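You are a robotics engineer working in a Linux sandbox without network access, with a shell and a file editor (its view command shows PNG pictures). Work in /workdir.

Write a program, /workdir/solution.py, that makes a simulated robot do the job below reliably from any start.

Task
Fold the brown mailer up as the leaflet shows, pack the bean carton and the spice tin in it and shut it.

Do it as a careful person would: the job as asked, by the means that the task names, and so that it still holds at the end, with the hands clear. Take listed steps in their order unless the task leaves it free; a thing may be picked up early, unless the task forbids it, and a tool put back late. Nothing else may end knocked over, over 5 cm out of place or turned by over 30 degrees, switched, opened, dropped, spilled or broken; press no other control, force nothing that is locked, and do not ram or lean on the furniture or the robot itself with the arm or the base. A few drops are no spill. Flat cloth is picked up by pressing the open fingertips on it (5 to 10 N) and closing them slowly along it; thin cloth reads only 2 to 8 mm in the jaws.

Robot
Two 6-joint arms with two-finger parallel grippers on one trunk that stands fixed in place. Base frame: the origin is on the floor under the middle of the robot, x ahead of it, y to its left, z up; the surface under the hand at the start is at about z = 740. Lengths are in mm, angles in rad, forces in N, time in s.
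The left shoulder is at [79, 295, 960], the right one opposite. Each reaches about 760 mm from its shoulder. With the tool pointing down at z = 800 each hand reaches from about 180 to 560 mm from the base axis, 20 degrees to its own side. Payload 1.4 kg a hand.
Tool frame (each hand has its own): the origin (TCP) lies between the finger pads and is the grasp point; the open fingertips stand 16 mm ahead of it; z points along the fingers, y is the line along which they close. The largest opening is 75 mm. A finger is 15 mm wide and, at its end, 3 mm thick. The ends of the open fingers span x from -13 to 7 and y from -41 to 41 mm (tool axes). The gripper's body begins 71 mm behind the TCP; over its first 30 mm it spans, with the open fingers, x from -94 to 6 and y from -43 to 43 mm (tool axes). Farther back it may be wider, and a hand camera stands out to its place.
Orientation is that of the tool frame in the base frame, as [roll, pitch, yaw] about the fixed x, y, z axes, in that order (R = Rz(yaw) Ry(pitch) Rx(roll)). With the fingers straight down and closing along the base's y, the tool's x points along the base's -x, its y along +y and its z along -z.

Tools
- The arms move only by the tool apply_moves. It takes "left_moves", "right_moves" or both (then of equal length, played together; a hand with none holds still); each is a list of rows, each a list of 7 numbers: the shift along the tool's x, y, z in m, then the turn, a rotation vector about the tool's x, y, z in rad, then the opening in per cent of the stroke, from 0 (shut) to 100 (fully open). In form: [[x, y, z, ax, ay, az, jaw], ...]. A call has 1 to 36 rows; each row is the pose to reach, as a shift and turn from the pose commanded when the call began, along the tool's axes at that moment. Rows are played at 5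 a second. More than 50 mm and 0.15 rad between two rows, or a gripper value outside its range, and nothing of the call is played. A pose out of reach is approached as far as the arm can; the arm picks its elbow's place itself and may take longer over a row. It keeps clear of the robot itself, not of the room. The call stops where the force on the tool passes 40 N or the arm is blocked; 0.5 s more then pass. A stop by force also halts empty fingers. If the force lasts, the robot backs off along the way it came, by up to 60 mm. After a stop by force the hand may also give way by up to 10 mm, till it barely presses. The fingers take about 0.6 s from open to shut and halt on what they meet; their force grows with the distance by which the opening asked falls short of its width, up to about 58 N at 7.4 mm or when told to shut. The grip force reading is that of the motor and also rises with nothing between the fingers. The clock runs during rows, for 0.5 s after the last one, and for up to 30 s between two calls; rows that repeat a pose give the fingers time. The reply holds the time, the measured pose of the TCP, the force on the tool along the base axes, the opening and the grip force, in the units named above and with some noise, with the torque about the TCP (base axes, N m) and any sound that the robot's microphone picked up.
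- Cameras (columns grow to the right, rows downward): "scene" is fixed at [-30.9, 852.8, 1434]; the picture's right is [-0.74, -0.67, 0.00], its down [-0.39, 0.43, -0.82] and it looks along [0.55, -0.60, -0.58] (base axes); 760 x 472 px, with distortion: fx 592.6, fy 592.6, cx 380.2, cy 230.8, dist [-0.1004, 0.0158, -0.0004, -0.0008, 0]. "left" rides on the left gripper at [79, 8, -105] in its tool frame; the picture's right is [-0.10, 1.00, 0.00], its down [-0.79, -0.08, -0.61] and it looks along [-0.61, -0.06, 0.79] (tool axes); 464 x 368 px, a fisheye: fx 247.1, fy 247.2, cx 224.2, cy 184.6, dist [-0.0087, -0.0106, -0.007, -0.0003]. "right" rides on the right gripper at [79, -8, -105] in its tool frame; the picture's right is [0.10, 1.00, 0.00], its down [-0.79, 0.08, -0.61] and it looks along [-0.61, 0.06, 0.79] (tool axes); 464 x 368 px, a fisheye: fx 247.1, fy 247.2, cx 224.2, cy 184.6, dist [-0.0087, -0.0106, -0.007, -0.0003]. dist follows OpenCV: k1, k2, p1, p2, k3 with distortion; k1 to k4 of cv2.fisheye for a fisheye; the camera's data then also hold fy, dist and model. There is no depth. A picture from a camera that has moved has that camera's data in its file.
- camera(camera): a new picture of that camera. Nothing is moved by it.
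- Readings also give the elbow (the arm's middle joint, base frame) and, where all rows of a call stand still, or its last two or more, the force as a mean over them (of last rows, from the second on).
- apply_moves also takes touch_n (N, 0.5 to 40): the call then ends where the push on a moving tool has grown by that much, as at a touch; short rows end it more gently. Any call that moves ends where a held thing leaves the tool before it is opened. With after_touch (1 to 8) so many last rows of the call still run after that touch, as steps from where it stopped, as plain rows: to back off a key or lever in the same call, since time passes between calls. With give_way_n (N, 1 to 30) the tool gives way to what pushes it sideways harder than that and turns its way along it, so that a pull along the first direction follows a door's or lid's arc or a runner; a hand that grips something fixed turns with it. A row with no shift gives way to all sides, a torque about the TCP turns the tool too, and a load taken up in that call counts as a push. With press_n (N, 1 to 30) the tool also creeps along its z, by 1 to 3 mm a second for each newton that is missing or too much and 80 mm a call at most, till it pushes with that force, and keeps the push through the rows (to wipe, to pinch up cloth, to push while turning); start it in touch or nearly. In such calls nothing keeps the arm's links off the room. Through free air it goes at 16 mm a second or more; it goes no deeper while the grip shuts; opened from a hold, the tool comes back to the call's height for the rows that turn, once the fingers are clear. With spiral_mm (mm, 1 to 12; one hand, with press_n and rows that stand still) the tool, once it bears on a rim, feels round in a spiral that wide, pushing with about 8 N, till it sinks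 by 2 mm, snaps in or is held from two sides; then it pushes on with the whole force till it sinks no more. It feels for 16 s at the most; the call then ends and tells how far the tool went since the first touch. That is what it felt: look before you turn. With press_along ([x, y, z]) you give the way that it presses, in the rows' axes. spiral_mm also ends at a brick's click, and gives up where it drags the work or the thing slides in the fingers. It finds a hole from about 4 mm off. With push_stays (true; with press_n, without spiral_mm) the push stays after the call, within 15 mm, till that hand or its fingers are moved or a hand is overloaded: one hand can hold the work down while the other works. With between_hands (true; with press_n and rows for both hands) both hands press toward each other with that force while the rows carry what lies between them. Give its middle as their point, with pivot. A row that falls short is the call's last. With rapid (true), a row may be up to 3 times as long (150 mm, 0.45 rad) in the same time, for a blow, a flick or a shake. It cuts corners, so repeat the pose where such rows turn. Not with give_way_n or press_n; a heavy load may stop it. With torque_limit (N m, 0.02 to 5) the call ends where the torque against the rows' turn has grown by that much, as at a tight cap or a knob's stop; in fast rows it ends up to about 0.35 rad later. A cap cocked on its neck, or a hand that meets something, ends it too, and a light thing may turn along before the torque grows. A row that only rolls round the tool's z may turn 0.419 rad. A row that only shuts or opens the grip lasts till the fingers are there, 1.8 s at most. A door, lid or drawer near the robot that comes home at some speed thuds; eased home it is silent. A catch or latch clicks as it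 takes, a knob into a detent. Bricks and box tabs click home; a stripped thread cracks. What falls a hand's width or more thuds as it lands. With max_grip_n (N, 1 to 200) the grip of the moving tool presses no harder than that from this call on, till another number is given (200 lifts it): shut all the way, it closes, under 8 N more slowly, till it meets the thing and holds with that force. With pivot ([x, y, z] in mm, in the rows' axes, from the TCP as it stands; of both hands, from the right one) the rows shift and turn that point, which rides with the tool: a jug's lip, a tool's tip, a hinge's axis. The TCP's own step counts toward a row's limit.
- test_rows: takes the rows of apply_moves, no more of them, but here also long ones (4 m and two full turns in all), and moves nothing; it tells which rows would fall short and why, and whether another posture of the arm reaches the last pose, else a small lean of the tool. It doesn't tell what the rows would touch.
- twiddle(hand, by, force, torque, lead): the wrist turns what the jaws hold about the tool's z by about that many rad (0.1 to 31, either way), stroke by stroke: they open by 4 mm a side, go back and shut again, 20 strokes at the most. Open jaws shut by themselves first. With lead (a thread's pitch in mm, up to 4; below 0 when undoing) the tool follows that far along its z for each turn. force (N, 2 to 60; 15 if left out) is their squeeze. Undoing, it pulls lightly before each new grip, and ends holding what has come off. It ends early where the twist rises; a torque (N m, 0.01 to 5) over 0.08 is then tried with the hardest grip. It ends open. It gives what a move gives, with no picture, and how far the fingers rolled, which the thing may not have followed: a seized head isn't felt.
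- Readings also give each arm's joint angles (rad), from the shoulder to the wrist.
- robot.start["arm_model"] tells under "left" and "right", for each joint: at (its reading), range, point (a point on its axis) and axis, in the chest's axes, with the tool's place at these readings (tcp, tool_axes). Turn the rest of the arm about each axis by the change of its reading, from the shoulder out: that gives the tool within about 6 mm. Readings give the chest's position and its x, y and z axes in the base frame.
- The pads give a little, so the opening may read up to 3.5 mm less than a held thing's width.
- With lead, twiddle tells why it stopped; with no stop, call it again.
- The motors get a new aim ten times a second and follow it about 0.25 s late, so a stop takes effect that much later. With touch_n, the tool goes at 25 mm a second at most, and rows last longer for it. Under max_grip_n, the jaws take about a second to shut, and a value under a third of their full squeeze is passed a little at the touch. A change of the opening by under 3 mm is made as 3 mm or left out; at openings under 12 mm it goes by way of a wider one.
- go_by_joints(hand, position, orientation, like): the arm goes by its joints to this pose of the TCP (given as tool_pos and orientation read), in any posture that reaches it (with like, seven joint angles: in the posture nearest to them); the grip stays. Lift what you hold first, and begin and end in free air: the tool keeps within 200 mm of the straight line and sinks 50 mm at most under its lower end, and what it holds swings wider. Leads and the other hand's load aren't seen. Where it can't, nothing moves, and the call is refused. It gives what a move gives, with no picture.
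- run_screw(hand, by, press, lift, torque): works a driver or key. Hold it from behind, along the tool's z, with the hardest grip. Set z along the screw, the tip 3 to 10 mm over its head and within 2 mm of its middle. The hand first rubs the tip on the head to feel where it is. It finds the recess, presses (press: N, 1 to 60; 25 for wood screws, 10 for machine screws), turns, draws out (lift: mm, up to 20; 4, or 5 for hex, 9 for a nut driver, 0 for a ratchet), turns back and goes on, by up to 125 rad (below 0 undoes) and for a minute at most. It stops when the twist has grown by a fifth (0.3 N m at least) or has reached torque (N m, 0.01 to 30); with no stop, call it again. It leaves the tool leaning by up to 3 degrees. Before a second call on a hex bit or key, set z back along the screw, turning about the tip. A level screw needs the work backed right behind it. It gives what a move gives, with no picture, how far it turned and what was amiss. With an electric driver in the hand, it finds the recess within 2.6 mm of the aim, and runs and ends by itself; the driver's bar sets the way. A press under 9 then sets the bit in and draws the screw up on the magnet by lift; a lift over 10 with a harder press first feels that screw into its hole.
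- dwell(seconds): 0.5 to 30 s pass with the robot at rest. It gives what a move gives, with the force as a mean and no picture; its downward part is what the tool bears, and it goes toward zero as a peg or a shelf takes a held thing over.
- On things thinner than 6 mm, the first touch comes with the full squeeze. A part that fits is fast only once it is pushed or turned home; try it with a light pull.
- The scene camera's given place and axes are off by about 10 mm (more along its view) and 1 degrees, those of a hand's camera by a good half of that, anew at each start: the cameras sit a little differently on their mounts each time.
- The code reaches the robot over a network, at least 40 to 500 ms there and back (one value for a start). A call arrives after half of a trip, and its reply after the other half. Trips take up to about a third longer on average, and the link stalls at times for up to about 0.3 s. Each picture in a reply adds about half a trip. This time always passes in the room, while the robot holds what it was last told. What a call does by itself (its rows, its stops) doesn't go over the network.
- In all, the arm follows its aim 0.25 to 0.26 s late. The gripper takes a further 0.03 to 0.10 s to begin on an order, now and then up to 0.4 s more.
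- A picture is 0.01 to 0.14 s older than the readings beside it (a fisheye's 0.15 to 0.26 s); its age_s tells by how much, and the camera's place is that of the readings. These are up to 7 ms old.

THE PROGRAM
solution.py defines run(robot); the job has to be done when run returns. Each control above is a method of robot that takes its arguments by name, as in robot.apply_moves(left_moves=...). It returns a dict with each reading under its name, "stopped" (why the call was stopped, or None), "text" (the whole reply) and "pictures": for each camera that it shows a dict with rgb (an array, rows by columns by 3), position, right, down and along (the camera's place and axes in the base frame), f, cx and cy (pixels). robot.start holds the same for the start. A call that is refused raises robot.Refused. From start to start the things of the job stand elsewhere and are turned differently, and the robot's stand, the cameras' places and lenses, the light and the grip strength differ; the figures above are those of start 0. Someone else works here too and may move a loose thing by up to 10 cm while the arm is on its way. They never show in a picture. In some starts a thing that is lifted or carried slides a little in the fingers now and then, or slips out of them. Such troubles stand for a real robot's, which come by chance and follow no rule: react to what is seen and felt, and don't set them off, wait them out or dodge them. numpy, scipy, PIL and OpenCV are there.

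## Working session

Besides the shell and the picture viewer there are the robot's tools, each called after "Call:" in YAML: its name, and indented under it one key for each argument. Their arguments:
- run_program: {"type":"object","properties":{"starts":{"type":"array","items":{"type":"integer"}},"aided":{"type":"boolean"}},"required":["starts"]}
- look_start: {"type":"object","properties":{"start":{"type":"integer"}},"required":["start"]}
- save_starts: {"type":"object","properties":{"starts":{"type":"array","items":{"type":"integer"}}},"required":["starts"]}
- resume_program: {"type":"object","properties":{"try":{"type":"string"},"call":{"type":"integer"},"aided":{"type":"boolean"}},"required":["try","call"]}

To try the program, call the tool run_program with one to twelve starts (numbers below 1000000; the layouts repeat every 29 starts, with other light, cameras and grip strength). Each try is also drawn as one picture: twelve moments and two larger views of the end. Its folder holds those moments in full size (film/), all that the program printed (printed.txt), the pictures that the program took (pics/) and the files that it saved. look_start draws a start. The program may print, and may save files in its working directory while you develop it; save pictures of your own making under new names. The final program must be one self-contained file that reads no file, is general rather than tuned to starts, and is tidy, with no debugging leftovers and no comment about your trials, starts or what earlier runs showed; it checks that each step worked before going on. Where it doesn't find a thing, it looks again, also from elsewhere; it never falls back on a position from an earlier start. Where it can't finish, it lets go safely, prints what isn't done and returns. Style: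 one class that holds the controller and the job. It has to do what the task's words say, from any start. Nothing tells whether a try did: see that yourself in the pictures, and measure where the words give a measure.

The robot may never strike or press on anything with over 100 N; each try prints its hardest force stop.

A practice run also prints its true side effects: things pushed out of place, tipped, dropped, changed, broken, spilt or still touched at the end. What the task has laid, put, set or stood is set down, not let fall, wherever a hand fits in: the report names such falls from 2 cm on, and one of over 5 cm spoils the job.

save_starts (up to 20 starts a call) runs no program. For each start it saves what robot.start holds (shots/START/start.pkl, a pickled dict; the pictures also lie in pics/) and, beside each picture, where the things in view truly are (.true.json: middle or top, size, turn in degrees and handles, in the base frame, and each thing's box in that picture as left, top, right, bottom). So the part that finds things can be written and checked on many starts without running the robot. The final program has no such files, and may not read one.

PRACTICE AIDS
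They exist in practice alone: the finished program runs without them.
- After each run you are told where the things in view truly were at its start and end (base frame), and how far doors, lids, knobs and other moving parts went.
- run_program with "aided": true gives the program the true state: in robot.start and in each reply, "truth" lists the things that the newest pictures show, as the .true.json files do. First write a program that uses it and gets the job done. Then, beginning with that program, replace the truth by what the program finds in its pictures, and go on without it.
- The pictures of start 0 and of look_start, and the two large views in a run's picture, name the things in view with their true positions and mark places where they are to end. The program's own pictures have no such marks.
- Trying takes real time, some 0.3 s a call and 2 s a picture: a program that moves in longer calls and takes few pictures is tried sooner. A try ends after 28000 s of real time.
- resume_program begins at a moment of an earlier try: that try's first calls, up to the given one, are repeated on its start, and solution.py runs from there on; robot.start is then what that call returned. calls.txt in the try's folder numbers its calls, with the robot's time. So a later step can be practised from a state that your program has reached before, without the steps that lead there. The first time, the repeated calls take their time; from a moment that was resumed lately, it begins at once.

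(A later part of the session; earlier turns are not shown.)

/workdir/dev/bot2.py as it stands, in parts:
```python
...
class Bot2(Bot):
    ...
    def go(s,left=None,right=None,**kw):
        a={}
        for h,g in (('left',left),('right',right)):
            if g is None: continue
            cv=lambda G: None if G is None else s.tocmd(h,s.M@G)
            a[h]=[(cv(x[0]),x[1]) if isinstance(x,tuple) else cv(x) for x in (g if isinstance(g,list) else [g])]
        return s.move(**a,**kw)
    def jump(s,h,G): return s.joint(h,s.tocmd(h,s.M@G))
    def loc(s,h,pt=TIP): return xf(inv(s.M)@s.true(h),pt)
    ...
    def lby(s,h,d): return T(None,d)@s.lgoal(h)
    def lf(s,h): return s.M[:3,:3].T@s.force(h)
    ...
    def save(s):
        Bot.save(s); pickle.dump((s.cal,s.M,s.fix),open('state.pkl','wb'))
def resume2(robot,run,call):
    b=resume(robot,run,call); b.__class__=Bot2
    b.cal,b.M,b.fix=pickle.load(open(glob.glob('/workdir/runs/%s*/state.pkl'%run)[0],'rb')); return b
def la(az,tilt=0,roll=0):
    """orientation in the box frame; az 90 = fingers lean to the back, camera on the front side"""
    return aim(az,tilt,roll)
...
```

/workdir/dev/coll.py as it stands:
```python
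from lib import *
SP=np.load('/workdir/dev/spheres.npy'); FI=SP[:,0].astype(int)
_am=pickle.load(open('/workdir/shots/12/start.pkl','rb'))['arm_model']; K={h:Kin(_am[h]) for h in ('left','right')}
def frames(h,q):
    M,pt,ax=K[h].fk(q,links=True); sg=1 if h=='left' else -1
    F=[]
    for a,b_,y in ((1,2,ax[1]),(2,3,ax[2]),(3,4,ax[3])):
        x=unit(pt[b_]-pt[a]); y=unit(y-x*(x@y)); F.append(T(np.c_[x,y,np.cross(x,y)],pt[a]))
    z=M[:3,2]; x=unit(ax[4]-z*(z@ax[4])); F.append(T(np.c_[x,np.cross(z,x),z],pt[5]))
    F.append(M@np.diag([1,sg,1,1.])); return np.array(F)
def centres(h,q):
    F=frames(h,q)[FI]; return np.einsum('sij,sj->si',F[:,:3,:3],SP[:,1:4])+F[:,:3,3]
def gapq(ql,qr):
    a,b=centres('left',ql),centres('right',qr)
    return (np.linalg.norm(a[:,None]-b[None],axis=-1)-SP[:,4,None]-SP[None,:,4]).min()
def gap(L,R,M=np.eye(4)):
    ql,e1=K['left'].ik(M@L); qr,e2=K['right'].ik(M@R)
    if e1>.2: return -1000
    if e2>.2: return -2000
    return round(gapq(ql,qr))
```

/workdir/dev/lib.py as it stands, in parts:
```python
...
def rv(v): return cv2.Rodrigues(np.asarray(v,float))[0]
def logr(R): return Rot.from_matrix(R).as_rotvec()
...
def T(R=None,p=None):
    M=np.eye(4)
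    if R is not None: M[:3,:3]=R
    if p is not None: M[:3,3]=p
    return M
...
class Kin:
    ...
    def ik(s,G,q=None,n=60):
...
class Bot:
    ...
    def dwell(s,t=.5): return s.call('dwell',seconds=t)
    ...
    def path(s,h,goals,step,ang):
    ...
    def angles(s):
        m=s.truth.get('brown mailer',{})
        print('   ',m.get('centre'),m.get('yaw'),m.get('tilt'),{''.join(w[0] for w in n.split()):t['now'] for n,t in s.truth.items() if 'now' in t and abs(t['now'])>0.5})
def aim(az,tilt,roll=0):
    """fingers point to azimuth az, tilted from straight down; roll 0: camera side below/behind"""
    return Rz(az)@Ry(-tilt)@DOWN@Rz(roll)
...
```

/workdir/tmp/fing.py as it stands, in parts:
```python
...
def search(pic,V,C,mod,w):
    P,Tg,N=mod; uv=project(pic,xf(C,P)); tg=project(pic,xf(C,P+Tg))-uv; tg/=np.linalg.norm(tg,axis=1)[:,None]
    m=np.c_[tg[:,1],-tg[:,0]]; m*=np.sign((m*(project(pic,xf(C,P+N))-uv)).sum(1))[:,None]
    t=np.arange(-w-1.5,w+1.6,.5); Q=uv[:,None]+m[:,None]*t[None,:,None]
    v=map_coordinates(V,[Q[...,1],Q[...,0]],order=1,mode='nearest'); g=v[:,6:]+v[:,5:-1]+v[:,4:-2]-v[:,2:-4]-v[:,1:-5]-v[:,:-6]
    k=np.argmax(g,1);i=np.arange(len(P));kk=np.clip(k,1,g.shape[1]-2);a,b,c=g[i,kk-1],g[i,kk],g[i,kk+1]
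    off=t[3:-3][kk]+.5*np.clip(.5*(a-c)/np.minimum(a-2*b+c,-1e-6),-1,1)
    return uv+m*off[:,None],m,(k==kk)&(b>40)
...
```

Call:
resume_program:
  try: "013_start12"
  call: 38
  aided: true

```text
start 12: the program ran to its end; ended at 182 s after 32 calls; force stops 1, the hardest at 42 N; side effects: sampler is still touched; picture: runs/023_start12/film.png
truly, at the start (base frame, mm): brown mailer middle [376.0, -12.0, 741.0], turned -94.0 degrees; bean carton middle [499.0, 350.0, 751.0], turned -21.0 degrees; brown mailer inside top [380.0, -13.0, 743.0], turned -94.0 degrees; spice tin middle [559.0, -252.0, 749.0], turned -167.0 degrees; brown mailer right inner wall middle [361.0, -223.0, 741.0], turned to 0.0 degrees (shut 90.0, open 0.0); brown mailer right wall top middle [364.0, -187.0, 741.0], turned to 0.0 degrees (shut 90.0, open 0.0); brown mailer right outer wall middle [367.0, -149.0, 741.0], turned to 0.0 degrees (shut 90.0, open 0.0); brown mailer right front ear middle [273.0, -133.0, 741.0], turned to -0.0 degrees (shut 90.0, open 0.0); brown mailer left inner wall middle [391.0, 199.0, 741.0], turned to 0.0 degrees (shut 90.0, open 0.0); brown mailer right back ear middle [461.0, -146.0, 741.0], turned to 0.0 degrees (shut 90.0, open 0.0); brown mailer left wall top middle [388.0, 162.0, 741.0], turned to 0.0 degrees (shut 90.0, open 0.0); brown mailer left front ear middle [291.0, 122.0, 741.0], turned to -0.0 degrees (shut 90.0, open 0.0)
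truly, at the end (base frame, mm): brown mailer middle [384.0, -13.0, 741.0], turned -94.0 degrees; bean carton middle [499.0, 350.0, 751.0], turned -21.0 degrees; brown mailer inside top [388.0, -13.0, 743.0], turned -94.0 degrees; spice tin middle [559.0, -252.0, 749.0], turned -167.0 degrees; brown mailer front wall middle [289.0, -7.0, 742.0], turned to 0.0 degrees (shut 90.0, open 0.0); brown mailer back wall middle [479.0, -20.0, 741.0], turned to 0.0 degrees (shut 90.0, open 0.0); brown mailer right front ear middle [281.0, -134.0, 742.0], turned to 0.6 degrees (shut 90.0, open 0.0); brown mailer right back ear middle [469.0, -147.0, 742.0], turned to 0.0 degrees (shut 90.0, open 0.0); brown mailer right outer wall middle [375.0, -150.0, 742.0], turned to 0.0 degrees (shut 90.0, open 0.0); brown mailer lid middle [573.0, -26.0, 741.0], turned to -0.0 degrees (shut 90.0, open 0.0); brown mailer left back ear middle [487.0, 108.0, 742.0], turned to 0.0 degrees (shut 90.0, open 0.0); brown mailer left outer wall middle [393.0, 124.0, 742.0], turned to 0.0 degrees (shut 90.0, open 0.0); brown mailer left front ear middle [299.0, 120.0, 742.0], turned to 0.6 degrees (shut 90.0, open 0.0); brown mailer right wall top middle [372.0, -188.0, 742.0], turned to -0.0 degrees (shut 90.0, open 0.0); brown mailer right lid wing middle [566.0, -143.0, 742.0], turned to 0.0 degrees (shut 90.0, open 0.0); brown mailer left lid wing middle [582.0, 91.0, 742.0], turned to 0.0 degrees (shut 90.0, open 0.0)
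truly, parts that move: brown mailer right inner wall turns from 90 (shut) to 0 (open) degrees: 0 at the start, 0 to 0 on the way, -0 at the end; brown mailer right wall top turns from 90 (shut) to 0 (open) degrees: 0 at the start, 0 to 0 on the way, -0 at the end; brown mailer right outer wall turns from 90 (shut) to 0 (open) degrees: 0 at the start, 0 to 0.8 on the way, 0 at the end; brown mailer right front ear turns from 90 (shut) to 0 (open) degrees: -0 at the start, -0 to 0.7 on the way, 0.6 at the end; brown mailer left inner wall turns from 90 (shut) to 0 (open) degrees: 0 at the start, 0 to 0 on the way, -0 at the end; brown mailer right back ear turns from 90 (shut) to 0 (open) degrees: 0 at the start, 0 to 0 on the way, 0 at the end; brown mailer left wall top turns from 90 (shut) to 0 (open) degrees: 0 at the start, 0 to 0 on the way, 0 at the end; brown mailer left front ear turns from 90 (shut) to 0 (open) degrees: -0 at the start, -0 to 0.7 on the way, 0.6 at the end
7.17 -1.04] [-1.14  0.44 11.88]    [376.0, -12.0, 741.0] -94.0 0 {}
20 [18.33 45.91 -3.36] [-2.49 -2.23 19.58]    [376.0, -12.0, 741.0] -94.0 0 {}
[  32.9  -137.56   -0.66] [ 4.66 -1.84 14.55]
[  33.57 -133.6     0.14] [ 0.34 -1.99  1.96] [-2.58 -2.38 19.72]    [376.0, -12.0, 741.0] -94.0 0 {}
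    [376.0, -13.0, 744.0] -94.0 2 {'fw': 6.6, 'bw': 2.3}
30 [  33.97 -127.53   24.24] [-0.91 -4.73 -3.89]    [377.0, -13.0, 746.0] -94.0 4 {'row': 0.8, 'low': 0.8, 'fw': 8.2, 'bw': 4.3}
40 [  29.64 -108.62   36.16] [-0.49 -0.44 -1.48]    [376.0, -13.0, 741.0] -94.0 0 {'rfe': 0.7, 'lfe': 0.7}
50 [ 29.24 -99.18  42.38] [-0.57 -0.24 -1.86]    [376.0, -13.0, 741.0] -94.0 0 {'rfe': 0.7, 'lfe': 0.7}
60 [ 30.17 -89.83  48.5 ] [-0.41 -0.69 -1.82]    [376.0, -13.0, 741.0] -94.0 0 {'rfe': 0.7, 'lfe': 0.7}
CALL 52
70 [ 29.9  -77.07  45.97] [ 1.42 -2.22  0.77]    [376.0, -13.0, 741.0] -94.0 0 {'rfe': 0.7, 'lfe': 0.7}
    [376.0, -13.0, 741.0] -94.0 0 {'rfe': 0.7, 'lfe': 0.7}
90 [ 30.4  -60.39  49.82] [ 1.34 -2.29  0.45]    [376.0, -13.0, 741.0] -94.0 0 {'rfe': 0.7, 'lfe': 0.7}
    [376.0, -13.0, 741.0] -94.0 0 {'rfe': 0.7, 'lfe': 0.7}
    [376.0, -13.0, 741.0] -94.0 0 {'rfe': 0.7, 'lfe': 0.7}
110 [ 28.83 -42.57  47.43] [ 1.36 -2.16  0.55]    [376.0, -13.0, 741.0] -94.0 0 {'rfe': 0.7, 'lfe': 0.7}
    [376.0, -13.0, 741.0] -94.0 0 {'rfe': 0.7, 'lfe': 0.7}
130 [ 29.13 -28.3   38.69] [ 1.04 -2.08  0.5 ]    [376.0, -13.0, 741.0] -94.0 0 {'rfe': 0.7, 'lfe': 0.7}
    [376.0, -13.0, 741.0] -94.0 0 {'rfe': 0.7, 'lfe': 0.7}
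    [376.0, -13.0, 741.0] -94.0 0 {'rfe': 0.7, 'lfe': 0.7}
150 [ 26.82 -27.23  32.81] [ 11.68 -12.27  24.36]    [377.0, -13.0, 741.0] -94.0 0 {'rfe': 0.7, 'lfe': 0.7}
    [377.0, -13.0, 741.0] -94.0 0 {'rfe': 0.7, 'lfe': 0.7}
  [65] ['stops so far: 1, the hardest at 42 N', 'stopped in row 16 (right hand): the force on the tool passed its limit at 42 N (the readings are from after th']
160 [ 25.46 -28.44  30.92] [ 15.83 -16.88  31.57]    [378.0, -13.0, 742.0] -94.0 0 {'rfe': 0.7, 'lfe': 0.7}
  [66] ['stops so far: 1, the hardest at 42 N']
    [379.0, -14.0, 741.0] -94.0 0 {'rfe': 0.6, 'lfe': 0.6}
  [67] ['stops so far: 1, the hardest at 42 N']
170 [ 18.08 -25.67  15.02] [ 14.12 -15.2   28.49]    [386.0, -9.0, 741.0] -94.0 0 {'rfe': 0.6, 'lfe': 0.6}
  [68] ['stops so far: 1, the hardest at 42 N']
    [384.0, -13.0, 741.0] -94.0 0 {'rfe': 0.6, 'lfe': 0.6}
    [384.0, -13.0, 741.0] -94.0 0 {'rfe': 0.6, 'lfe': 0.6}
    [384.0, -13.0, 741.0] -94.0 0 {'rfe': 0.6, 'lfe': 0.6}
```

```bash
cd /workdir; cat > solution.py <<'E'
import sys; sys.path.insert(0,'/workdir/dev')
from bot2 import *
def run(robot):
    b=resume2(robot,'013',38); b.fix['right']=np.eye(4)
    RL=la(0,40); X=40; PY=-20
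    b.go(left=[at(la(30,25),[-50,0,25]),at(RL,[X-20,PY,12])],hold=2)
    R,pt,jaw=la(180,25),A(5,0,16),0
    b.jump('right',at(R,[X,-137,40],pt))
    b.go(right=(at(R,[X,-137,8],pt),jaw),hold=3)
    G=at(RL,[X-20,PY,1])
    b.go(left=[G,b.push('left',G,[0,0,-22])],step=3,hold=1); print(b.loc('left'),b.lf('left'),end=''); b.angles()
    b.go(right=at(R,[X,-137,-2],pt),step=4,hold=1); print(b.loc('right',pt),b.lf('right'))
    E=lambda z,f=10: b.push('right',at(R,[X,-132,z],pt),[0,f,0],pt)
    print(xf(E(0),pt))
    b.go(right=[E(-2,f) for f in (2,4,6,8,10)]+[E(z) for z in np.arange(-2,3,1)],left=[b.push('left',G,[0,-f*.6,-22]) for f in (2,4,6,8,10)],hold=2); print(b.loc('right',pt),b.lf('right'),b.lf('left'),end=''); b.angles()
    for z0 in (3,9,15,21):
        b.go(right=[E(z) for z in np.arange(z0,z0+6,1.5)],hold=2); print(z0+5,b.loc('right',pt),b.lf('right'),end=''); b.angles()
    b.save()
    if b.truth['front wall']['now']<3: return
    P=lambda r,a: at(R,[X,-61.6-r*np.cos(np.radians(a)),r*np.sin(np.radians(a))],pt)
    b.go(right=P(55,20),left=[b.push('left',G,[0,0,-10]),G],step=10,hold=2); b.angles()
    G=at(RL,[-40,40,1]); b.go(left=[b.lby('left',[0,0,15]),T(None,[0,0,15])@G],hold=1); b.go(left=[G,b.push('left',G,[0,0,-15])],step=4)
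    print('CALL',b.n)
    for a in (50,70,90,110,130,150,160):
        b.go(right=[P(50,x) for x in np.arange(20,a+1,10)],step=12,hold=2); print(a,b.loc('right',pt),b.lf('right'),end=''); b.angles()
        b.go(right=[P(50,x) for x in np.arange(a,9,-10)],step=20,hold=2); b.angles()
        if a in (90,130): b.dwell(10); b.angles()
    b.dwell(5); b.angles(); b.dwell(20); b.angles()
    b.save()
E
```

```text
(no output)
```

Call:
resume_program:
  try: "013_start12"
  call: 38
  aided: true

```text
start 12: the program ran to its end; ended at 77 s after 10 calls; force stops 0; side effects: sampler is still touched; picture: runs/024_start12/film.png
truly, at the start (base frame, mm): brown mailer middle [376.0, -12.0, 741.0], turned -94.0 degrees; bean carton middle [499.0, 350.0, 751.0], turned -21.0 degrees; brown mailer inside top [380.0, -13.0, 743.0], turned -94.0 degrees; spice tin middle [559.0, -252.0, 749.0], turned -167.0 degrees; brown mailer right inner wall middle [361.0, -223.0, 741.0], turned to 0.0 degrees (shut 90.0, open 0.0); brown mailer right wall top middle [364.0, -187.0, 741.0], turned to 0.0 degrees (shut 90.0, open 0.0); brown mailer right outer wall middle [367.0, -149.0, 741.0], turned to 0.0 degrees (shut 90.0, open 0.0); brown mailer right front ear middle [273.0, -133.0, 741.0], turned to -0.0 degrees (shut 90.0, open 0.0); brown mailer left inner wall middle [391.0, 199.0, 741.0], turned to 0.0 degrees (shut 90.0, open 0.0); brown mailer right back ear middle [461.0, -146.0, 741.0], turned to 0.0 degrees (shut 90.0, open 0.0); brown mailer left wall top middle [388.0, 162.0, 741.0], turned to 0.0 degrees (shut 90.0, open 0.0); brown mailer left front ear middle [291.0, 122.0, 741.0], turned to -0.0 degrees (shut 90.0, open 0.0)
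truly, at the end (base frame, mm): brown mailer middle [376.0, -13.0, 741.0], turned -94.0 degrees; bean carton middle [499.0, 350.0, 751.0], turned -21.0 degrees; brown mailer inside top [380.0, -13.0, 743.0], turned -94.0 degrees; spice tin middle [559.0, -252.0, 749.0], turned -167.0 degrees; brown mailer front wall middle [281.0, -6.0, 742.0], turned to 0.4 degrees (shut 90.0, open 0.0); brown mailer right front ear middle [274.0, -133.0, 742.0], turned to 0.0 degrees (shut 90.0, open 0.0); brown mailer back wall middle [472.0, -19.0, 742.0], turned to 0.0 degrees (shut 90.0, open 0.0); brown mailer right outer wall middle [367.0, -150.0, 742.0], turned to 0.0 degrees (shut 90.0, open 0.0); brown mailer left outer wall middle [386.0, 124.0, 742.0], turned to 0.0 degrees (shut 90.0, open 0.0); brown mailer left front ear middle [291.0, 121.0, 742.0], turned to 0.0 degrees (shut 90.0, open 0.0); brown mailer right back ear middle [462.0, -146.0, 742.0], turned to 0.0 degrees (shut 90.0, open 0.0); brown mailer right wall top middle [364.0, -187.0, 742.0], turned to 0.0 degrees (shut 90.0, open 0.0); brown mailer left back ear middle [479.0, 108.0, 742.0], turned to 0.0 degrees (shut 90.0, open 0.0); brown mailer left wall top middle [389.0, 162.0, 742.0], turned to -0.0 degrees (shut 90.0, open 0.0); brown mailer right inner wall middle [362.0, -224.0, 742.0], turned to 0.0 degrees (shut 90.0, open 0.0); brown mailer lid middle [566.0, -26.0, 741.0], turned to -0.0 degrees (shut 90.0, open 0.0)
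truly, parts that move: brown mailer right inner wall turns from 90 (shut) to 0 (open) degrees: 0 at the start, 0 to 0 on the way, 0 at the end; brown mailer right wall top turns from 90 (shut) to 0 (open) degrees: 0 at the start, 0 to 0 on the way, 0 at the end; brown mailer right outer wall turns from 90 (shut) to 0 (open) degrees: 0 at the start, 0 to 0 on the way, 0 at the end; brown mailer right front ear turns from 90 (shut) to 0 (open) degrees: -0 at the start, -0 to -0 on the way, 0 at the end; brown mailer left inner wall turns from 90 (shut) to 0 (open) degrees: 0 at the start, 0 to 0 on the way, -0 at the end; brown mailer right back ear turns from 90 (shut) to 0 (open) degrees: 0 at the start, 0 to 0 on the way, 0 at the end; brown mailer left wall top turns from 90 (shut) to 0 (open) degrees: 0 at the start, 0 to 0 on the way, -0 at the end; brown mailer left front ear turns from 90 (shut) to 0 (open) degrees: -0 at the start, -0 to -0 on the way, 0 at the end
[ 15.8  -22.81  -2.79] [-3.7  -0.18 24.7 ]    [376.0, -13.0, 741.0] -94.0 0 {}
[  42.66 -137.75   -0.5 ] [ 3.42 -1.45 11.3 ]
[  31.28 -102.06    6.74]
[  41.92 -128.84    0.95] [ 1.03 -8.27 -1.66] [-5.28  1.66 24.07]    [377.0, -13.0, 741.0] -94.0 0 {}
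8 [  41.76 -128.99    6.01] [ 0.77 -6.06 -3.44]    [377.0, -13.0, 741.0] -94.0 0 {'fw': 4.5}
14 [  32.97 -105.76   18.3 ] [-0.71  0.02 -1.89]    [377.0, -13.0, 741.0] -94.0 0 {}
20 [  30.65 -103.07   25.46] [-0.5  -0.36 -2.21]    [377.0, -13.0, 741.0] -94.0 0 {}
26 [  30.93 -103.38   31.02] [-0.31 -0.01 -1.95]    [376.0, -13.0, 741.0] -94.0 0 {}
```

```bash
cd /workdir; head -12 runs/024*/printed.txt
```

```text
[ 15.8  -22.81  -2.79] [-3.7  -0.18 24.7 ]    [376.0, -13.0, 741.0] -94.0 0 {}
[  42.66 -137.75   -0.5 ] [ 3.42 -1.45 11.3 ]
[  31.28 -102.06    6.74]
[  41.92 -128.84    0.95] [ 1.03 -8.27 -1.66] [-5.28  1.66 24.07]    [377.0, -13.0, 741.0] -94.0 0 {}
8 [  41.76 -128.99    6.01] [ 0.77 -6.06 -3.44]    [377.0, -13.0, 741.0] -94.0 0 {'fw': 4.5}
14 [  32.97 -105.76   18.3 ] [-0.71  0.02 -1.89]    [377.0, -13.0, 741.0] -94.0 0 {}
20 [  30.65 -103.07   25.46] [-0.5  -0.36 -2.21]    [377.0, -13.0, 741.0] -94.0 0 {}
26 [  30.93 -103.38   31.02] [-0.31 -0.01 -1.95]    [376.0, -13.0, 741.0] -94.0 0 {}
```

```bash
cd /workdir; cat > solution.py <<'E'
import sys; sys.path.insert(0,'/workdir/dev')
from bot2 import *
def run(robot):
    b=resume2(robot,'013',38); b.fix['right']=np.eye(4)
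    RL=la(0,40); X=40; PY=-10
    b.go(left=[at(la(30,25),[-50,0,25]),at(RL,[X-30,PY,12])],hold=2)
    R,pt,jaw=la(180,25),A(5,0,16),0
    b.jump('right',at(R,[X,-137,40],pt))
    G=at(RL,[X-30,PY,1])
    b.go(left=[G,b.push('left',G,[0,0,-25])],step=3,hold=1); print(b.loc('left'),b.lf('left'),end=''); b.angles()
    for R,pt,jaw,F in ((la(180,25),A(5,0,16),0,14),(la(180,25),A(5,0,16),0,18)):
        b.go(right=[(at(R,[X,-137,25],pt),jaw),at(R,[X,-137,8],pt)],hold=3)
        b.go(right=at(R,[X,-137,-2],pt),step=4,hold=1); print(b.loc('right',pt),b.lf('right'))
        E=lambda z,f=F: b.push('right',at(R,[X,-132+max(z,0)**2/135,z],pt),[0,f,0],pt)
        fs=np.linspace(0,F,6)[1:]
        b.go(right=[E(-2,f) for f in fs]+[E(z) for z in np.arange(-2,1,1)],left=[b.push('left',G,[0,-f*.7,-25]) for f in fs],hold=2); print(b.loc('right',pt),b.lf('right'),b.lf('left'),end=''); b.angles()
        for z0 in np.arange(2,24,3):
            b.go(right=[E(z) for z in np.arange(z0,z0+3,1.5)],hold=2); print(z0+1.5,b.loc('right',pt),b.lf('right'),end=''); b.angles()
        b.go(left=b.push('left',G,[0,0,-25]))
        if b.truth['front wall']['now']>3: break
    b.save()
    if b.truth['front wall']['now']<3: return
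    P=lambda r,a: at(R,[X,-61.6-r*np.cos(np.radians(a)),r*np.sin(np.radians(a))],pt)
    b.go(right=P(55,20),left=[b.push('left',G,[0,0,-10]),G],step=10,hold=2); b.angles()
    G=at(RL,[-50,40,1]); b.go(left=[b.lby('left',[0,0,15]),T(None,[0,0,15])@G],hold=1); b.go(left=[G,b.push('left',G,[0,0,-15])],step=4)
    print('CALL',b.n)
    for a in (50,70,90,110,130,150,160):
        b.go(right=[P(50,x) for x in np.arange(20,a+1,10)],step=12,hold=2); print(a,b.loc('right',pt),b.lf('right'),end=''); b.angles()
        b.go(right=[P(50,x) for x in np.arange(a,9,-10)],step=20,hold=2); b.angles()
        if a in (90,130): b.dwell(10); b.angles()
    b.dwell(5); b.angles(); b.dwell(20); b.angles()
    b.save()
E
```

```text
(no output)
```

Call:
resume_program:
  try: "013_start12"
  call: 38
  aided: true

```text
start 12: the program ran to its end; ended at 208 s after 48 calls; force stops 0; side effects: sampler is still touched; picture: runs/025_start12/film.png
truly, at the start (base frame, mm): brown mailer middle [376.0, -12.0, 741.0], turned -94.0 degrees; bean carton middle [499.0, 350.0, 751.0], turned -21.0 degrees; brown mailer inside top [380.0, -13.0, 743.0], turned -94.0 degrees; spice tin middle [559.0, -252.0, 749.0], turned -167.0 degrees; brown mailer right inner wall middle [361.0, -223.0, 741.0], turned to 0.0 degrees (shut 90.0, open 0.0); brown mailer right wall top middle [364.0, -187.0, 741.0], turned to 0.0 degrees (shut 90.0, open 0.0); brown mailer right outer wall middle [367.0, -149.0, 741.0], turned to 0.0 degrees (shut 90.0, open 0.0); brown mailer right front ear middle [273.0, -133.0, 741.0], turned to -0.0 degrees (shut 90.0, open 0.0); brown mailer left inner wall middle [391.0, 199.0, 741.0], turned to 0.0 degrees (shut 90.0, open 0.0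); brown mailer right back ear middle [461.0, -146.0, 741.0], turned to 0.0 degrees (shut 90.0, open 0.0); brown mailer left wall top middle [388.0, 162.0, 741.0], turned to 0.0 degrees (shut 90.0, open 0.0); brown mailer left front ear middle [291.0, 122.0, 741.0], turned to -0.0 degrees (shut 90.0, open 0.0)
truly, at the end (base frame, mm): brown mailer middle [377.0, -14.0, 741.0], turned -94.0 degrees; bean carton middle [499.0, 350.0, 751.0], turned -21.0 degrees; brown mailer inside top [381.0, -14.0, 743.0], turned -94.0 degrees; spice tin middle [559.0, -252.0, 749.0], turned -167.0 degrees; brown mailer front wall middle [282.0, -8.0, 743.0], turned to 3.2 degrees (shut 90.0, open 0.0); brown mailer left outer wall middle [386.0, 123.0, 742.0], turned to 0.0 degrees (shut 90.0, open 0.0); brown mailer left back ear middle [479.0, 107.0, 742.0], turned to 0.0 degrees (shut 90.0, open 0.0); brown mailer back wall middle [473.0, -20.0, 741.0], turned to 0.0 degrees (shut 90.0, open 0.0); brown mailer right front ear middle [275.0, -135.0, 743.0], turned to -0.0 degrees (shut 90.0, open 0.0); brown mailer left wall top middle [388.0, 161.0, 742.0], turned to -0.0 degrees (shut 90.0, open 0.0); brown mailer right outer wall middle [368.0, -151.0, 742.0], turned to 0.0 degrees (shut 90.0, open 0.0); brown mailer left front ear middle [291.0, 120.0, 743.0], turned to 0.0 degrees (shut 90.0, open 0.0); brown mailer left inner wall middle [391.0, 197.0, 742.0], turned to -0.0 degrees (shut 90.0, open 0.0); brown mailer left lid wing middle [574.0, 91.0, 742.0], turned to 0.0 degrees (shut 90.0, open 0.0); brown mailer lid middle [566.0, -26.0, 741.0], turned to -0.0 degrees (shut 90.0, open 0.0); brown mailer right wall top middle [366.0, -188.0, 742.0], turned to -0.0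 degrees (shut 90.0, open 0.0)
truly, parts that move: brown mailer right inner wall turns from 90 (shut) to 0 (open) degrees: 0 at the start, 0 to 0 on the way, -0 at the end; brown mailer right wall top turns from 90 (shut) to 0 (open) degrees: 0 at the start, 0 to 0 on the way, -0 at the end; brown mailer right outer wall turns from 90 (shut) to 0 (open) degrees: 0 at the start, 0 to 0 on the way, 0 at the end; brown mailer right front ear turns from 90 (shut) to 0 (open) degrees: -0 at the start, -0 to -0 on the way, -0 at the end; brown mailer left inner wall turns from 90 (shut) to 0 (open) degrees: 0 at the start, 0 to 0 on the way, -0 at the end; brown mailer right back ear turns from 90 (shut) to 0 (open) degrees: 0 at the start, 0 to 0 on the way, 0 at the end; brown mailer left wall top turns from 90 (shut) to 0 (open) degrees: 0 at the start, 0 to 0 on the way, -0 at the end; brown mailer left front ear turns from 90 (shut) to 0 (open) degrees: -0 at the start, -0 to -0 on the way, 0 at the end
 0 {'fw': 8.8}
15.5 [  42.13 -126.18   14.63] [ 0.6  -9.26 -4.24]    [376.0, -12.0, 741.0] -94.0 0 {'fw': 11.1}
18.5 [ 30.61 -92.18  26.12] [-0.56 -0.93 -1.91]    [376.0, -12.0, 741.0] -94.0 0 {}
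21.5 [ 28.53 -88.85  29.81] [-0.56 -0.35 -2.06]    [376.0, -12.0, 741.0] -94.0 0 {}
24.5 [ 28.09 -86.93  32.8 ] [-0.47  0.12 -2.04]    [376.0, -12.0, 741.0] -94.0 0 {}
[  43.32 -137.27   -0.59] [ 2.48 -0.92 11.8 ]
[  43.45 -127.83    0.49] [  1.55 -12.47   3.84] [-3.4   7.32 22.55]    [376.0, -12.0, 741.0] -94.0 0 {}
3.5 [  43.23 -127.39    1.49] [  0.7  -12.06  -2.91]    [376.0, -12.0, 741.0] -94.0 0 {}
6.5 [  43.23 -127.14    5.54] [  0.64 -12.22  -2.85]    [376.0, -12.0, 741.0] -94.0 0 {'fw': 3.7}
9.5 [  43.17 -126.37    8.62] [  1.25 -11.76  -3.5 ]    [376.0, -12.0, 741.0] -94.0 0 {'fw': 6.3}
12.5 [  43.31 -126.07   10.99] [  1.55 -12.2   -3.21]    [376.0, -12.0, 741.0] -94.0 0 {'fw': 8.4}
15.5 [  43.44 -125.04   13.75] [  0.2  -13.23  -3.44]    [376.0, -12.0, 741.0] -94.0 0 {'fw': 10.8}
18.5 [  43.55 -124.36   16.73] [  0.31 -13.22  -3.9 ]    [376.0, -12.0, 741.0] -94.0 0 {'fw': 13.4}
21.5 [  43.6  -123.63   19.39] [  0.32 -12.74  -3.53]    [377.0, -13.0, 741.0] -94.0 0 {'fw': 15.8}
24.5 [  43.53 -122.31   23.26] [  0.46 -13.1   -3.21]    [377.0, -13.0, 741.0] -94.0 0 {'fw': 18.5}
    [377.0, -13.0, 742.0] -94.0 0 {'fw': 3.2}
CALL 68
50 [ 40.53 -92.55  36.52] [-0.28 -0.38 -1.61]    [377.0, -13.0, 741.0] -94.0 0 {'fw': 3.2}
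    [377.0, -13.0, 741.0] -94.0 0 {'fw': 3.2}
70 [ 39.88 -77.45  47.06] [ 0.99 -1.9  -0.06]    [377.0, -13.0, 741.0] -94.0 0 {'fw': 3.2}
    [377.0, -13.0, 741.0] -94.0 0 {'fw': 3.2}
90 [ 39.49 -59.58  50.25] [ 1.48 -2.32  0.42]    [377.0, -13.0, 741.0] -94.0 0 {'fw': 3.2}
    [377.0, -13.0, 741.0] -94.0 0 {'fw': 3.2}
    [377.0, -13.0, 741.0] -94.0 0 {'fw': 3.2}
110 [ 40.21 -43.28  46.78] [ 1.24 -2.13  0.32]    [377.0, -13.0, 741.0] -94.0 0 {'fw': 3.2}
    [377.0, -13.0, 741.0] -94.0 0 {'fw': 3.2}
130 [ 40.13 -26.7   40.32] [ 1.02 -1.96  0.94]    [377.0, -13.0, 741.0] -94.0 0 {'fw': 3.2}
    [377.0, -13.0, 741.0] -94.0 0 {'fw': 3.2}
    [377.0, -14.0, 741.0] -94.0 0 {'fw': 3.2}
150 [ 41.75 -19.12  25.16] [ 1.05 -1.5   1.06]    [377.0, -14.0, 741.0] -94.0 0 {'fw': 3.2}
    [377.0, -14.0, 741.0] -94.0 0 {'fw': 3.2}
160 [ 41.72 -16.08  17.3 ] [ 1.42 -1.83  0.93]    [377.0, -14.0, 741.0] -94.0 0 {'fw': 3.2}
    [377.0, -14.0, 741.0] -94.0 0 {'fw': 3.2}
    [377.0, -14.0, 741.0] -94.0 0 {'fw': 3.2}
    [377.0, -14.0, 741.0] -94.0 0 {'fw': 3.2}
```

```bash
cd /workdir; head -14 runs/025*/printed.txt
```

```text
[  4.51 -15.19  -3.96] [-3.71 -1.28 26.7 ]    [376.0, -12.0, 741.0] -94.0 0 {}
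[  42.78 -137.54   -0.39] [ 2.73 -1.6   9.6 ]
[  42.55 -128.47    0.38] [  1.39 -11.36   1.33] [-4.1   6.54 24.05]    [376.0, -12.0, 741.0] -94.0 0 {}
3.5 [  42.44 -128.05    2.26] [ -0.8  -10.41  -3.21]    [376.0, -12.0, 741.0] -94.0 0 {'fw': 1.1}
6.5 [  42.13 -128.14    5.42] [ 0.35 -9.78 -2.99]    [376.0, -12.0, 741.0] -94.0 0 {'fw': 3.8}
9.5 [  42.27 -127.41    7.99] [ 0.63 -9.5  -3.19]    [376.0, -12.0, 741.0] -94.0 0 {'fw': 6.2}
12.5 [  42.32 -126.98   11.16] [ 0.35 -9.18 -4.01]    [376.0, -12.0, 741.0] -94.0 0 {'fw': 8.8}
15.5 [  42.13 -126.18   14.63] [ 0.6  -9.26 -4.24]    [376.0, -12.0, 741.0] -94.0 0 {'fw': 11.1}
18.5 [ 30.61 -92.18  26.12] [-0.56 -0.93 -1.91]    [376.0, -12.0, 741.0] -94.0 0 {}
21.5 [ 28.53 -88.85  29.81] [-0.56 -0.35 -2.06]    [376.0, -12.0, 741.0] -94.0 0 {}
24.5 [ 28.09 -86.93  32.8 ] [-0.47  0.12 -2.04]    [376.0, -12.0, 741.0] -94.0 0 {}
[  43.32 -137.27   -0.59] [ 2.48 -0.92 11.8 ]
[  43.45 -127.83    0.49] [  1.55 -12.47   3.84] [-3.4   7.32 22.55]    [376.0, -12.0, 741.0] -94.0 0 {}
3.5 [  43.23 -127.39    1.49] [  0.7  -12.06  -2.91]    [376.0, -12.0, 741.0] -94.0 0 {}
```

```bash
cd /workdir; sed -i 's/^KQ=.*/KQ=A(300,330,330,16,16,9)/' dev/bot2.py; cat > solution.py <<'E'
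import sys; sys.path.insert(0,'/workdir/dev')
from bot2 import *
def run(robot):
    b=resume2(robot,'013',38); b.fix['right']=np.eye(4)
    RL=la(0,40); X=40; PY=0
    b.go(left=[at(la(30,25),[-50,0,25]),at(RL,[X-30,PY,12])],hold=2)
    R,pt,jaw=la(180,25),A(5,0,16),0
    b.jump('right',at(R,[X,-137,40],pt))
    G=at(RL,[X-30,PY,1])
    b.go(left=[G,b.push('left',G,[0,0,-25])],step=3,hold=1); print(b.loc('left'),b.lf('left'),end=''); b.angles()
    for R,pt,jaw,F in ((la(180,25),A(5,0,16),0,18),):
        b.go(right=[(at(R,[X,-137,25],pt),jaw),at(R,[X,-137,8],pt)],hold=3)
        b.go(right=at(R,[X,-137,-2],pt),step=4,hold=1); print(b.loc('right',pt),b.lf('right'))
        E=lambda z,f=F: b.push('right',at(R,[X,-130+max(z,0)**2/135,z],pt),[0,f,0],pt)
        fs=np.linspace(0,F,6)[1:]
        b.go(right=[E(-2,f) for f in fs]+[E(z) for z in np.arange(-2,1,1)],left=[b.push('left',G,[0,-f*.7,-25]) for f in fs],hold=2); print(b.loc('right',pt),b.lf('right'),b.lf('left'),end=''); b.angles()
        for z0 in np.arange(2,32,6):
            b.go(right=[E(z) for z in np.arange(z0,z0+6,1.5)],hold=2); print(z0+4.5,b.loc('right',pt),b.lf('right'),end=''); b.angles()
        b.go(left=b.push('left',G,[0,0,-25]))
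    b.save()
    if b.truth['front wall']['now']<20: return
    P=lambda r,a: at(R,[X,-61.6-r*np.cos(np.radians(a)),r*np.sin(np.radians(a))],pt)
    b.go(right=P(45,50),step=10,hold=2); b.angles()
    b.go(right=P(45,15),step=10,hold=2); b.angles()
    b.go(left=[b.push('left',G,[0,0,-10]),G])
    G=at(RL,[-50,40,1]); b.go(left=[b.lby('left',[0,0,15]),T(None,[0,0,15])@G],hold=1); b.go(left=[G,b.push('left',G,[0,0,-15])],step=4)
    print('CALL',b.n)
    for a in (70,90,110,130,150,160):
        b.go(right=[P(50,x) for x in np.arange(20,a+1,10)],step=12,hold=2); print(a,b.loc('right',pt),b.lf('right'),end=''); b.angles()
        b.go(right=[P(50,x) for x in np.arange(a,9,-10)],step=20,hold=2); b.angles()
        if a in (130,): b.dwell(10); b.angles()
    b.dwell(5); b.angles(); b.dwell(20); b.angles()
    b.save()
E
```

```text
(no output)
```

Call:
resume_program:
  try: "013_start12"
  call: 38
  aided: true

```text
start 12: the program ran to its end; ended at 81 s after 12 calls; force stops 0; side effects: sampler is still touched; picture: runs/026_start12/film.png
truly, at the start (base frame, mm): brown mailer middle [376.0, -12.0, 741.0], turned -94.0 degrees; bean carton middle [499.0, 350.0, 751.0], turned -21.0 degrees; brown mailer inside top [380.0, -13.0, 743.0], turned -94.0 degrees; spice tin middle [559.0, -252.0, 749.0], turned -167.0 degrees; brown mailer right inner wall middle [361.0, -223.0, 741.0], turned to 0.0 degrees (shut 90.0, open 0.0); brown mailer right wall top middle [364.0, -187.0, 741.0], turned to 0.0 degrees (shut 90.0, open 0.0); brown mailer right outer wall middle [367.0, -149.0, 741.0], turned to 0.0 degrees (shut 90.0, open 0.0); brown mailer right front ear middle [273.0, -133.0, 741.0], turned to -0.0 degrees (shut 90.0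, open 0.0); brown mailer left inner wall middle [391.0, 199.0, 741.0], turned to 0.0 degrees (shut 90.0, open 0.0); brown mailer right back ear middle [461.0, -146.0, 741.0], turned to 0.0 degrees (shut 90.0, open 0.0); brown mailer left wall top middle [388.0, 162.0, 741.0], turned to 0.0 degrees (shut 90.0, open 0.0); brown mailer left front ear middle [291.0, 122.0, 741.0], turned to -0.0 degrees (shut 90.0, open 0.0)
truly, at the end (base frame, mm): brown mailer middle [378.0, -12.0, 741.0], turned -94.0 degrees; bean carton middle [499.0, 350.0, 751.0], turned -21.0 degrees; brown mailer inside top [382.0, -12.0, 743.0], turned -94.0 degrees; spice tin middle [559.0, -252.0, 749.0], turned -167.0 degrees; brown mailer front wall middle [283.0, -6.0, 746.0], turned to 7.4 degrees (shut 90.0, open 0.0); brown mailer back wall middle [473.0, -18.0, 742.0], turned to 0.0 degrees (shut 90.0, open 0.0); brown mailer right front ear middle [276.0, -134.0, 746.0], turned to 0.0 degrees (shut 90.0, open 0.0); brown mailer left outer wall middle [386.0, 125.0, 742.0], turned to 0.1 degrees (shut 90.0, open 0.0); brown mailer right outer wall middle [369.0, -149.0, 742.0], turned to 0.1 degrees (shut 90.0, open 0.0); brown mailer left front ear middle [292.0, 121.0, 746.0], turned to 0.0 degrees (shut 90.0, open 0.0); brown mailer left back ear middle [479.0, 109.0, 742.0], turned to 0.0 degrees (shut 90.0, open 0.0); brown mailer right back ear middle [464.0, -145.0, 742.0], turned to 0.0 degrees (shut 90.0, open 0.0); brown mailer left wall top middle [388.0, 162.0, 742.0], turned to 0.0 degrees (shut 90.0, open 0.0); brown mailer right wall top middle [367.0, -187.0, 742.0], turned to -0.0 degrees (shut 90.0, open 0.0); brown mailer lid middle [567.0, -24.0, 742.0], turned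 to -0.0 degrees (shut 90.0, open 0.0); brown mailer right inner wall middle [364.0, -223.0, 742.0], turned to -0.0 degrees (shut 90.0, open 0.0)
truly, parts that move: brown mailer right inner wall turns from 90 (shut) to 0 (open) degrees: 0 at the start, 0 to 0 on the way, -0 at the end; brown mailer right wall top turns from 90 (shut) to 0 (open) degrees: 0 at the start, 0 to 0 on the way, -0 at the end; brown mailer right outer wall turns from 90 (shut) to 0 (open) degrees: 0 at the start, 0 to 0.1 on the way, 0.1 at the end; brown mailer right front ear turns from 90 (shut) to 0 (open) degrees: -0 at the start, -0 to -0 on the way, 0 at the end; brown mailer left inner wall turns from 90 (shut) to 0 (open) degrees: 0 at the start, 0 to 0 on the way, -0 at the end; brown mailer right back ear turns from 90 (shut) to 0 (open) degrees: 0 at the start, 0 to 0 on the way, 0 at the end; brown mailer left wall top turns from 90 (shut) to 0 (open) degrees: 0 at the start, 0 to 0 on the way, 0 at the end; brown mailer left front ear turns from 90 (shut) to 0 (open) degrees: -0 at the start, -0 to -0 on the way, 0 at the end
[ 4.96 -7.3  -4.43] [-4.35 -2.23 25.2 ]    [376.0, -12.0, 741.0] -94.0 0 {}
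[  42.93 -137.49   -0.49] [ 1.88 -0.96 10.9 ]
[  42.5  -126.9     0.75] [  2.7  -16.66   2.05] [-1.17  9.57 21.31]    [376.0, -12.0, 741.0] -94.0 0 {}
6.5 [  42.49 -126.15    5.22] [  1.47 -14.64  -2.99]    [376.0, -12.0, 741.0] -94.0 0 {'fw': 3.4}
12.5 [  42.38 -125.03   11.45] [  1.89 -13.93  -3.67]    [376.0, -12.0, 741.0] -94.0 0 {'fw': 8.8}
18.5 [  42.61 -123.61   17.2 ] [  0.84 -14.78  -3.17]    [376.0, -12.0, 741.0] -94.0 0 {'fw': 13.9}
24.5 [  42.67 -121.68   23.14] [  0.81 -15.65  -2.26]    [376.0, -12.0, 741.0] -94.0 0 {'fw': 19.1}
30.5 [  42.8  -118.6    30.06] [  1.68 -15.48  -0.65]    [376.0, -12.0, 741.0] -94.0 0 {'fw': 25.7}
```

```bash
cd /workdir; head -12 runs/026*/printed.txt
```

```text
[ 4.96 -7.3  -4.43] [-4.35 -2.23 25.2 ]    [376.0, -12.0, 741.0] -94.0 0 {}
[  42.93 -137.49   -0.49] [ 1.88 -0.96 10.9 ]
[  42.5  -126.9     0.75] [  2.7  -16.66   2.05] [-1.17  9.57 21.31]    [376.0, -12.0, 741.0] -94.0 0 {}
6.5 [  42.49 -126.15    5.22] [  1.47 -14.64  -2.99]    [376.0, -12.0, 741.0] -94.0 0 {'fw': 3.4}
12.5 [  42.38 -125.03   11.45] [  1.89 -13.93  -3.67]    [376.0, -12.0, 741.0] -94.0 0 {'fw': 8.8}
18.5 [  42.61 -123.61   17.2 ] [  0.84 -14.78  -3.17]    [376.0, -12.0, 741.0] -94.0 0 {'fw': 13.9}
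24.5 [  42.67 -121.68   23.14] [  0.81 -15.65  -2.26]    [376.0, -12.0, 741.0] -94.0 0 {'fw': 19.1}
30.5 [  42.8  -118.6    30.06] [  1.68 -15.48  -0.65]    [376.0, -12.0, 741.0] -94.0 0 {'fw': 25.7}
```

```bash
cd /workdir; cat > solution.py <<'E'
import sys; sys.path.insert(0,'/workdir/dev')
from bot2 import *
def run(robot):
    b=resume2(robot,'026',50); b.fix['right']=np.eye(4)
    RL=la(0,40); X=40; PY=0; pt=A(5,0,16)
    b.go(right=b.lby('right',[0,-50,20]),hold=1); b.angles()
    R=la(90,0)@Rz(90); R=Rx(45)@la(180,15)
    b.go(right=[at(R,[X,-145,25]),at(R,[X,-140,3])],hold=2); print(b.loc('right',pt),b.lf('right'),end=''); b.angles()
    b.go(right=[at(R,[X,-122,3]),at(R,[X,-105,20]),at(R,[X,-90,35])],step=5,hold=2); print(b.loc('right',pt),b.lf('right'),end=''); b.angles()
    b.save()
    if b.truth['front wall']['now']<20: return
    R=la(180,25)
    P=lambda r,a: at(R,[X,-61.6-r*np.cos(np.radians(a)),r*np.sin(np.radians(a))],pt)
    b.go(right=P(45,50),step=10,hold=2); b.angles()
    b.go(right=P(55,15),step=10,hold=2); b.angles()
    G=at(RL,[X-30,PY,1]); b.go(left=[b.push('left',G,[0,0,-10]),G])
    G=at(RL,[-50,40,1]); b.go(left=[b.lby('left',[0,0,15]),T(None,[0,0,15])@G],hold=1); b.go(left=[G,b.push('left',G,[0,0,-15])],step=4)
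    print('CALL',b.n)
    for a in (70,90,110,130,150,165):
        b.go(right=[P(50,x) for x in np.arange(20,a+1,5)],step=12,hold=2); print(a,b.loc('right',pt),b.lf('right'),end=''); b.angles()
        b.go(right=[P(50,x) for x in np.arange(a,9,-10)],step=20,hold=2); b.angles()
        if a in (130,): b.dwell(10); b.angles()
    b.dwell(5); b.angles(); b.dwell(20); b.angles()
    b.save()
E
tail -3 runs/026*/calls.txt
```

```text
48 77.1 s apply_moves
49 79.2 s apply_moves
50 80.6 s apply_moves
```

Call:
resume_program:
  try: "026_start12"
  call: 50
  aided: true

```text
start 12: the program ran to its end; ended at 88 s after 3 calls; force stops 0; side effects: sampler is still touched; picture: runs/027_start12/film.png
truly, at the start (base frame, mm): brown mailer middle [376.0, -12.0, 741.0], turned -94.0 degrees; bean carton middle [499.0, 350.0, 751.0], turned -21.0 degrees; brown mailer inside top [380.0, -13.0, 743.0], turned -94.0 degrees; spice tin middle [559.0, -252.0, 749.0], turned -167.0 degrees; brown mailer right inner wall middle [361.0, -223.0, 741.0], turned to 0.0 degrees (shut 90.0, open 0.0); brown mailer right wall top middle [364.0, -187.0, 741.0], turned to 0.0 degrees (shut 90.0, open 0.0); brown mailer right outer wall middle [367.0, -149.0, 741.0], turned to 0.0 degrees (shut 90.0, open 0.0); brown mailer right front ear middle [273.0, -133.0, 741.0], turned to -0.0 degrees (shut 90.0, open 0.0); brown mailer left inner wall middle [391.0, 199.0, 741.0], turned to 0.0 degrees (shut 90.0, open 0.0); brown mailer right back ear middle [461.0, -146.0, 741.0], turned to 0.0 degrees (shut 90.0, open 0.0); brown mailer left wall top middle [388.0, 162.0, 741.0], turned to 0.0 degrees (shut 90.0, open 0.0); brown mailer left front ear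 middle [291.0, 122.0, 741.0], turned to -0.0 degrees (shut 90.0, open 0.0)
truly, at the end (base frame, mm): brown mailer middle [378.0, -12.0, 741.0], turned -94.0 degrees; bean carton middle [499.0, 350.0, 751.0], turned -21.0 degrees; brown mailer inside top [382.0, -13.0, 743.0], turned -94.0 degrees; spice tin middle [559.0, -252.0, 749.0], turned -167.0 degrees; brown mailer front wall middle [283.0, -6.0, 746.0], turned to 7.4 degrees (shut 90.0, open 0.0); brown mailer back wall middle [473.0, -18.0, 742.0], turned to 0.0 degrees (shut 90.0, open 0.0); brown mailer right front ear middle [276.0, -134.0, 746.0], turned to 0.0 degrees (shut 90.0, open 0.0); brown mailer left outer wall middle [386.0, 125.0, 742.0], turned to 0.1 degrees (shut 90.0, open 0.0); brown mailer right outer wall middle [369.0, -149.0, 742.0], turned to 0.1 degrees (shut 90.0, open 0.0); brown mailer left front ear middle [292.0, 121.0, 746.0], turned to 0.0 degrees (shut 90.0, open 0.0); brown mailer left back ear middle [479.0, 109.0, 742.0], turned to 0.0 degrees (shut 90.0, open 0.0); brown mailer right back ear middle [464.0, -145.0, 742.0], turned to 0.0 degrees (shut 90.0, open 0.0); brown mailer left wall top middle [388.0, 162.0, 742.0], turned to 0.0 degrees (shut 90.0, open 0.0); brown mailer right wall top middle [367.0, -187.0, 742.0], turned to -0.0 degrees (shut 90.0, open 0.0); brown mailer lid middle [567.0, -24.0, 742.0], turned to -0.0 degrees (shut 90.0, open 0.0); brown mailer left inner wall middle [391.0, 199.0, 742.0], turned to 0.0 degrees (shut 90.0, open 0.0)
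truly, parts that move: brown mailer right inner wall turns from 90 (shut) to 0 (open) degrees: 0 at the start, 0 to 0 on the way, -0 at the end; brown mailer right wall top turns from 90 (shut) to 0 (open) degrees: 0 at the start, 0 to 0 on the way, -0 at the end; brown mailer right outer wall turns from 90 (shut) to 0 (open) degrees: 0 at the start, 0 to 0.1 on the way, 0.1 at the end; brown mailer right front ear turns from 90 (shut) to 0 (open) degrees: -0 at the start, -0 to -0 on the way, 0 at the end; brown mailer left inner wall turns from 90 (shut) to 0 (open) degrees: 0 at the start, 0 to 0 on the way, 0 at the end; brown mailer right back ear turns from 90 (shut) to 0 (open) degrees: 0 at the start, 0 to 0 on the way, 0 at the end; brown mailer left wall top turns from 90 (shut) to 0 (open) degrees: 0 at the start, 0 to 0 on the way, 0 at the end; brown mailer left front ear turns from 90 (shut) to 0 (open) degrees: -0 at the start, -0 to -0 on the way, 0 at the end
    [378.0, -12.0, 741.0] -94.0 0 {'fw': 7.4}
  [52] ["right hand out of reach, approached as far as the arm can: row 3 (row 3: the arm would meet the robot's body; "]
[  31.95 -127.87   46.97] [ 0.51 -0.06  2.1 ]    [378.0, -12.0, 741.0] -94.0 0 {'fw': 7.4}
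[ 30.5  -70.13  65.93] [-0.33 -0.66 -2.02]    [378.0, -12.0, 741.0] -94.0 0 {'fw': 7.4}
```

```bash
cd /workdir; head -5 runs/027*/printed.txt
```

```text
    [378.0, -12.0, 741.0] -94.0 0 {'fw': 7.4}
  [52] ["right hand out of reach, approached as far as the arm can: row 3 (row 3: the arm would meet the robot's body; "]
[  31.95 -127.87   46.97] [ 0.51 -0.06  2.1 ]    [378.0, -12.0, 741.0] -94.0 0 {'fw': 7.4}
[ 30.5  -70.13  65.93] [-0.33 -0.66 -2.02]    [378.0, -12.0, 741.0] -94.0 0 {'fw': 7.4}
```

```bash
cd /workdir; cat > tmp/c4.py <<'E'
import sys,re,collections; sys.path.insert(0,'/workdir/dev')
from coll import *
D=pickle.load(open('runs/020_start12/coll.pkl','rb'))
home={h:T(aim(-sg*20,10),[330,sg*330,850]) for h,sg in (('left',1),('right',-1))}
Bd=[];Fr=[]
for a,La,qa,S,G,q2,tx in D:
    o='right' if a=='left' else 'left'
    for h,Tg in ((o,S),(a,La)):
        m=re.search(h+r" hand would fall short: row 1, 2 \(row 1: the arm would meet the robot's body; short by ([\d.]+) mm and ([\d.]+) rad",tx)
        if m:
            H=home[h]; L=np.linalg.norm(Tg[:3,3]-H[:3,3]); t=1-float(m[1])/L; w=logr(H[:3,:3].T@Tg[:3,:3])
            if abs((1-t)*np.linalg.norm(w)-float(m[2]))>.06: continue
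            q,e=K[h].ik(T(H[:3,:3]@rv(w*t),H[:3,3]+t*(Tg[:3,3]-H[:3,3])))
            if e<.1: Bd.append(centres(h,q)*[1,1 if h=='left' else -1,1])
        elif 'row 1' not in tx and len(Fr)<1500:
            q,e=K[h].ik(Tg)
            if e<.1: Fr.append(centres(h,q)*[1,1 if h=='left' else -1,1])
Bd=np.array(Bd)[:,6:];Fr=np.array(Fr)[:,6:];print(Bd.shape,Fr.shape); r=SP[6:,4]
from scipy.optimize import least_squares
def d(C,p):
    o=np.stack([C[...,0]-p[0],np.abs(C[...,1])-p[1],np.maximum(p[2]-C[...,2],C[...,2]-p[3])],-1)
    return (np.linalg.norm(np.maximum(o,0),axis=-1)+np.minimum(o.max(-1),0)-r).min(1)
s=least_squares(lambda p:np.r_[d(Bd,p),np.minimum(d(Fr,p),0)],[130,400,890,920],loss='cauchy',f_scale=5); print(s.x,np.percentile(d(Bd,s.x),[2,10,30,50,70,90,98]),(d(Fr,s.x)<-5).sum())
E
python3 tmp/c4.py
```

```text
(809, 26, 3) (1500, 26, 3)
[ 141.37 5685.95  888.26  930.69] [-33.94 -19.63  -5.99   1.75  13.87  31.43  47.09] 50
```

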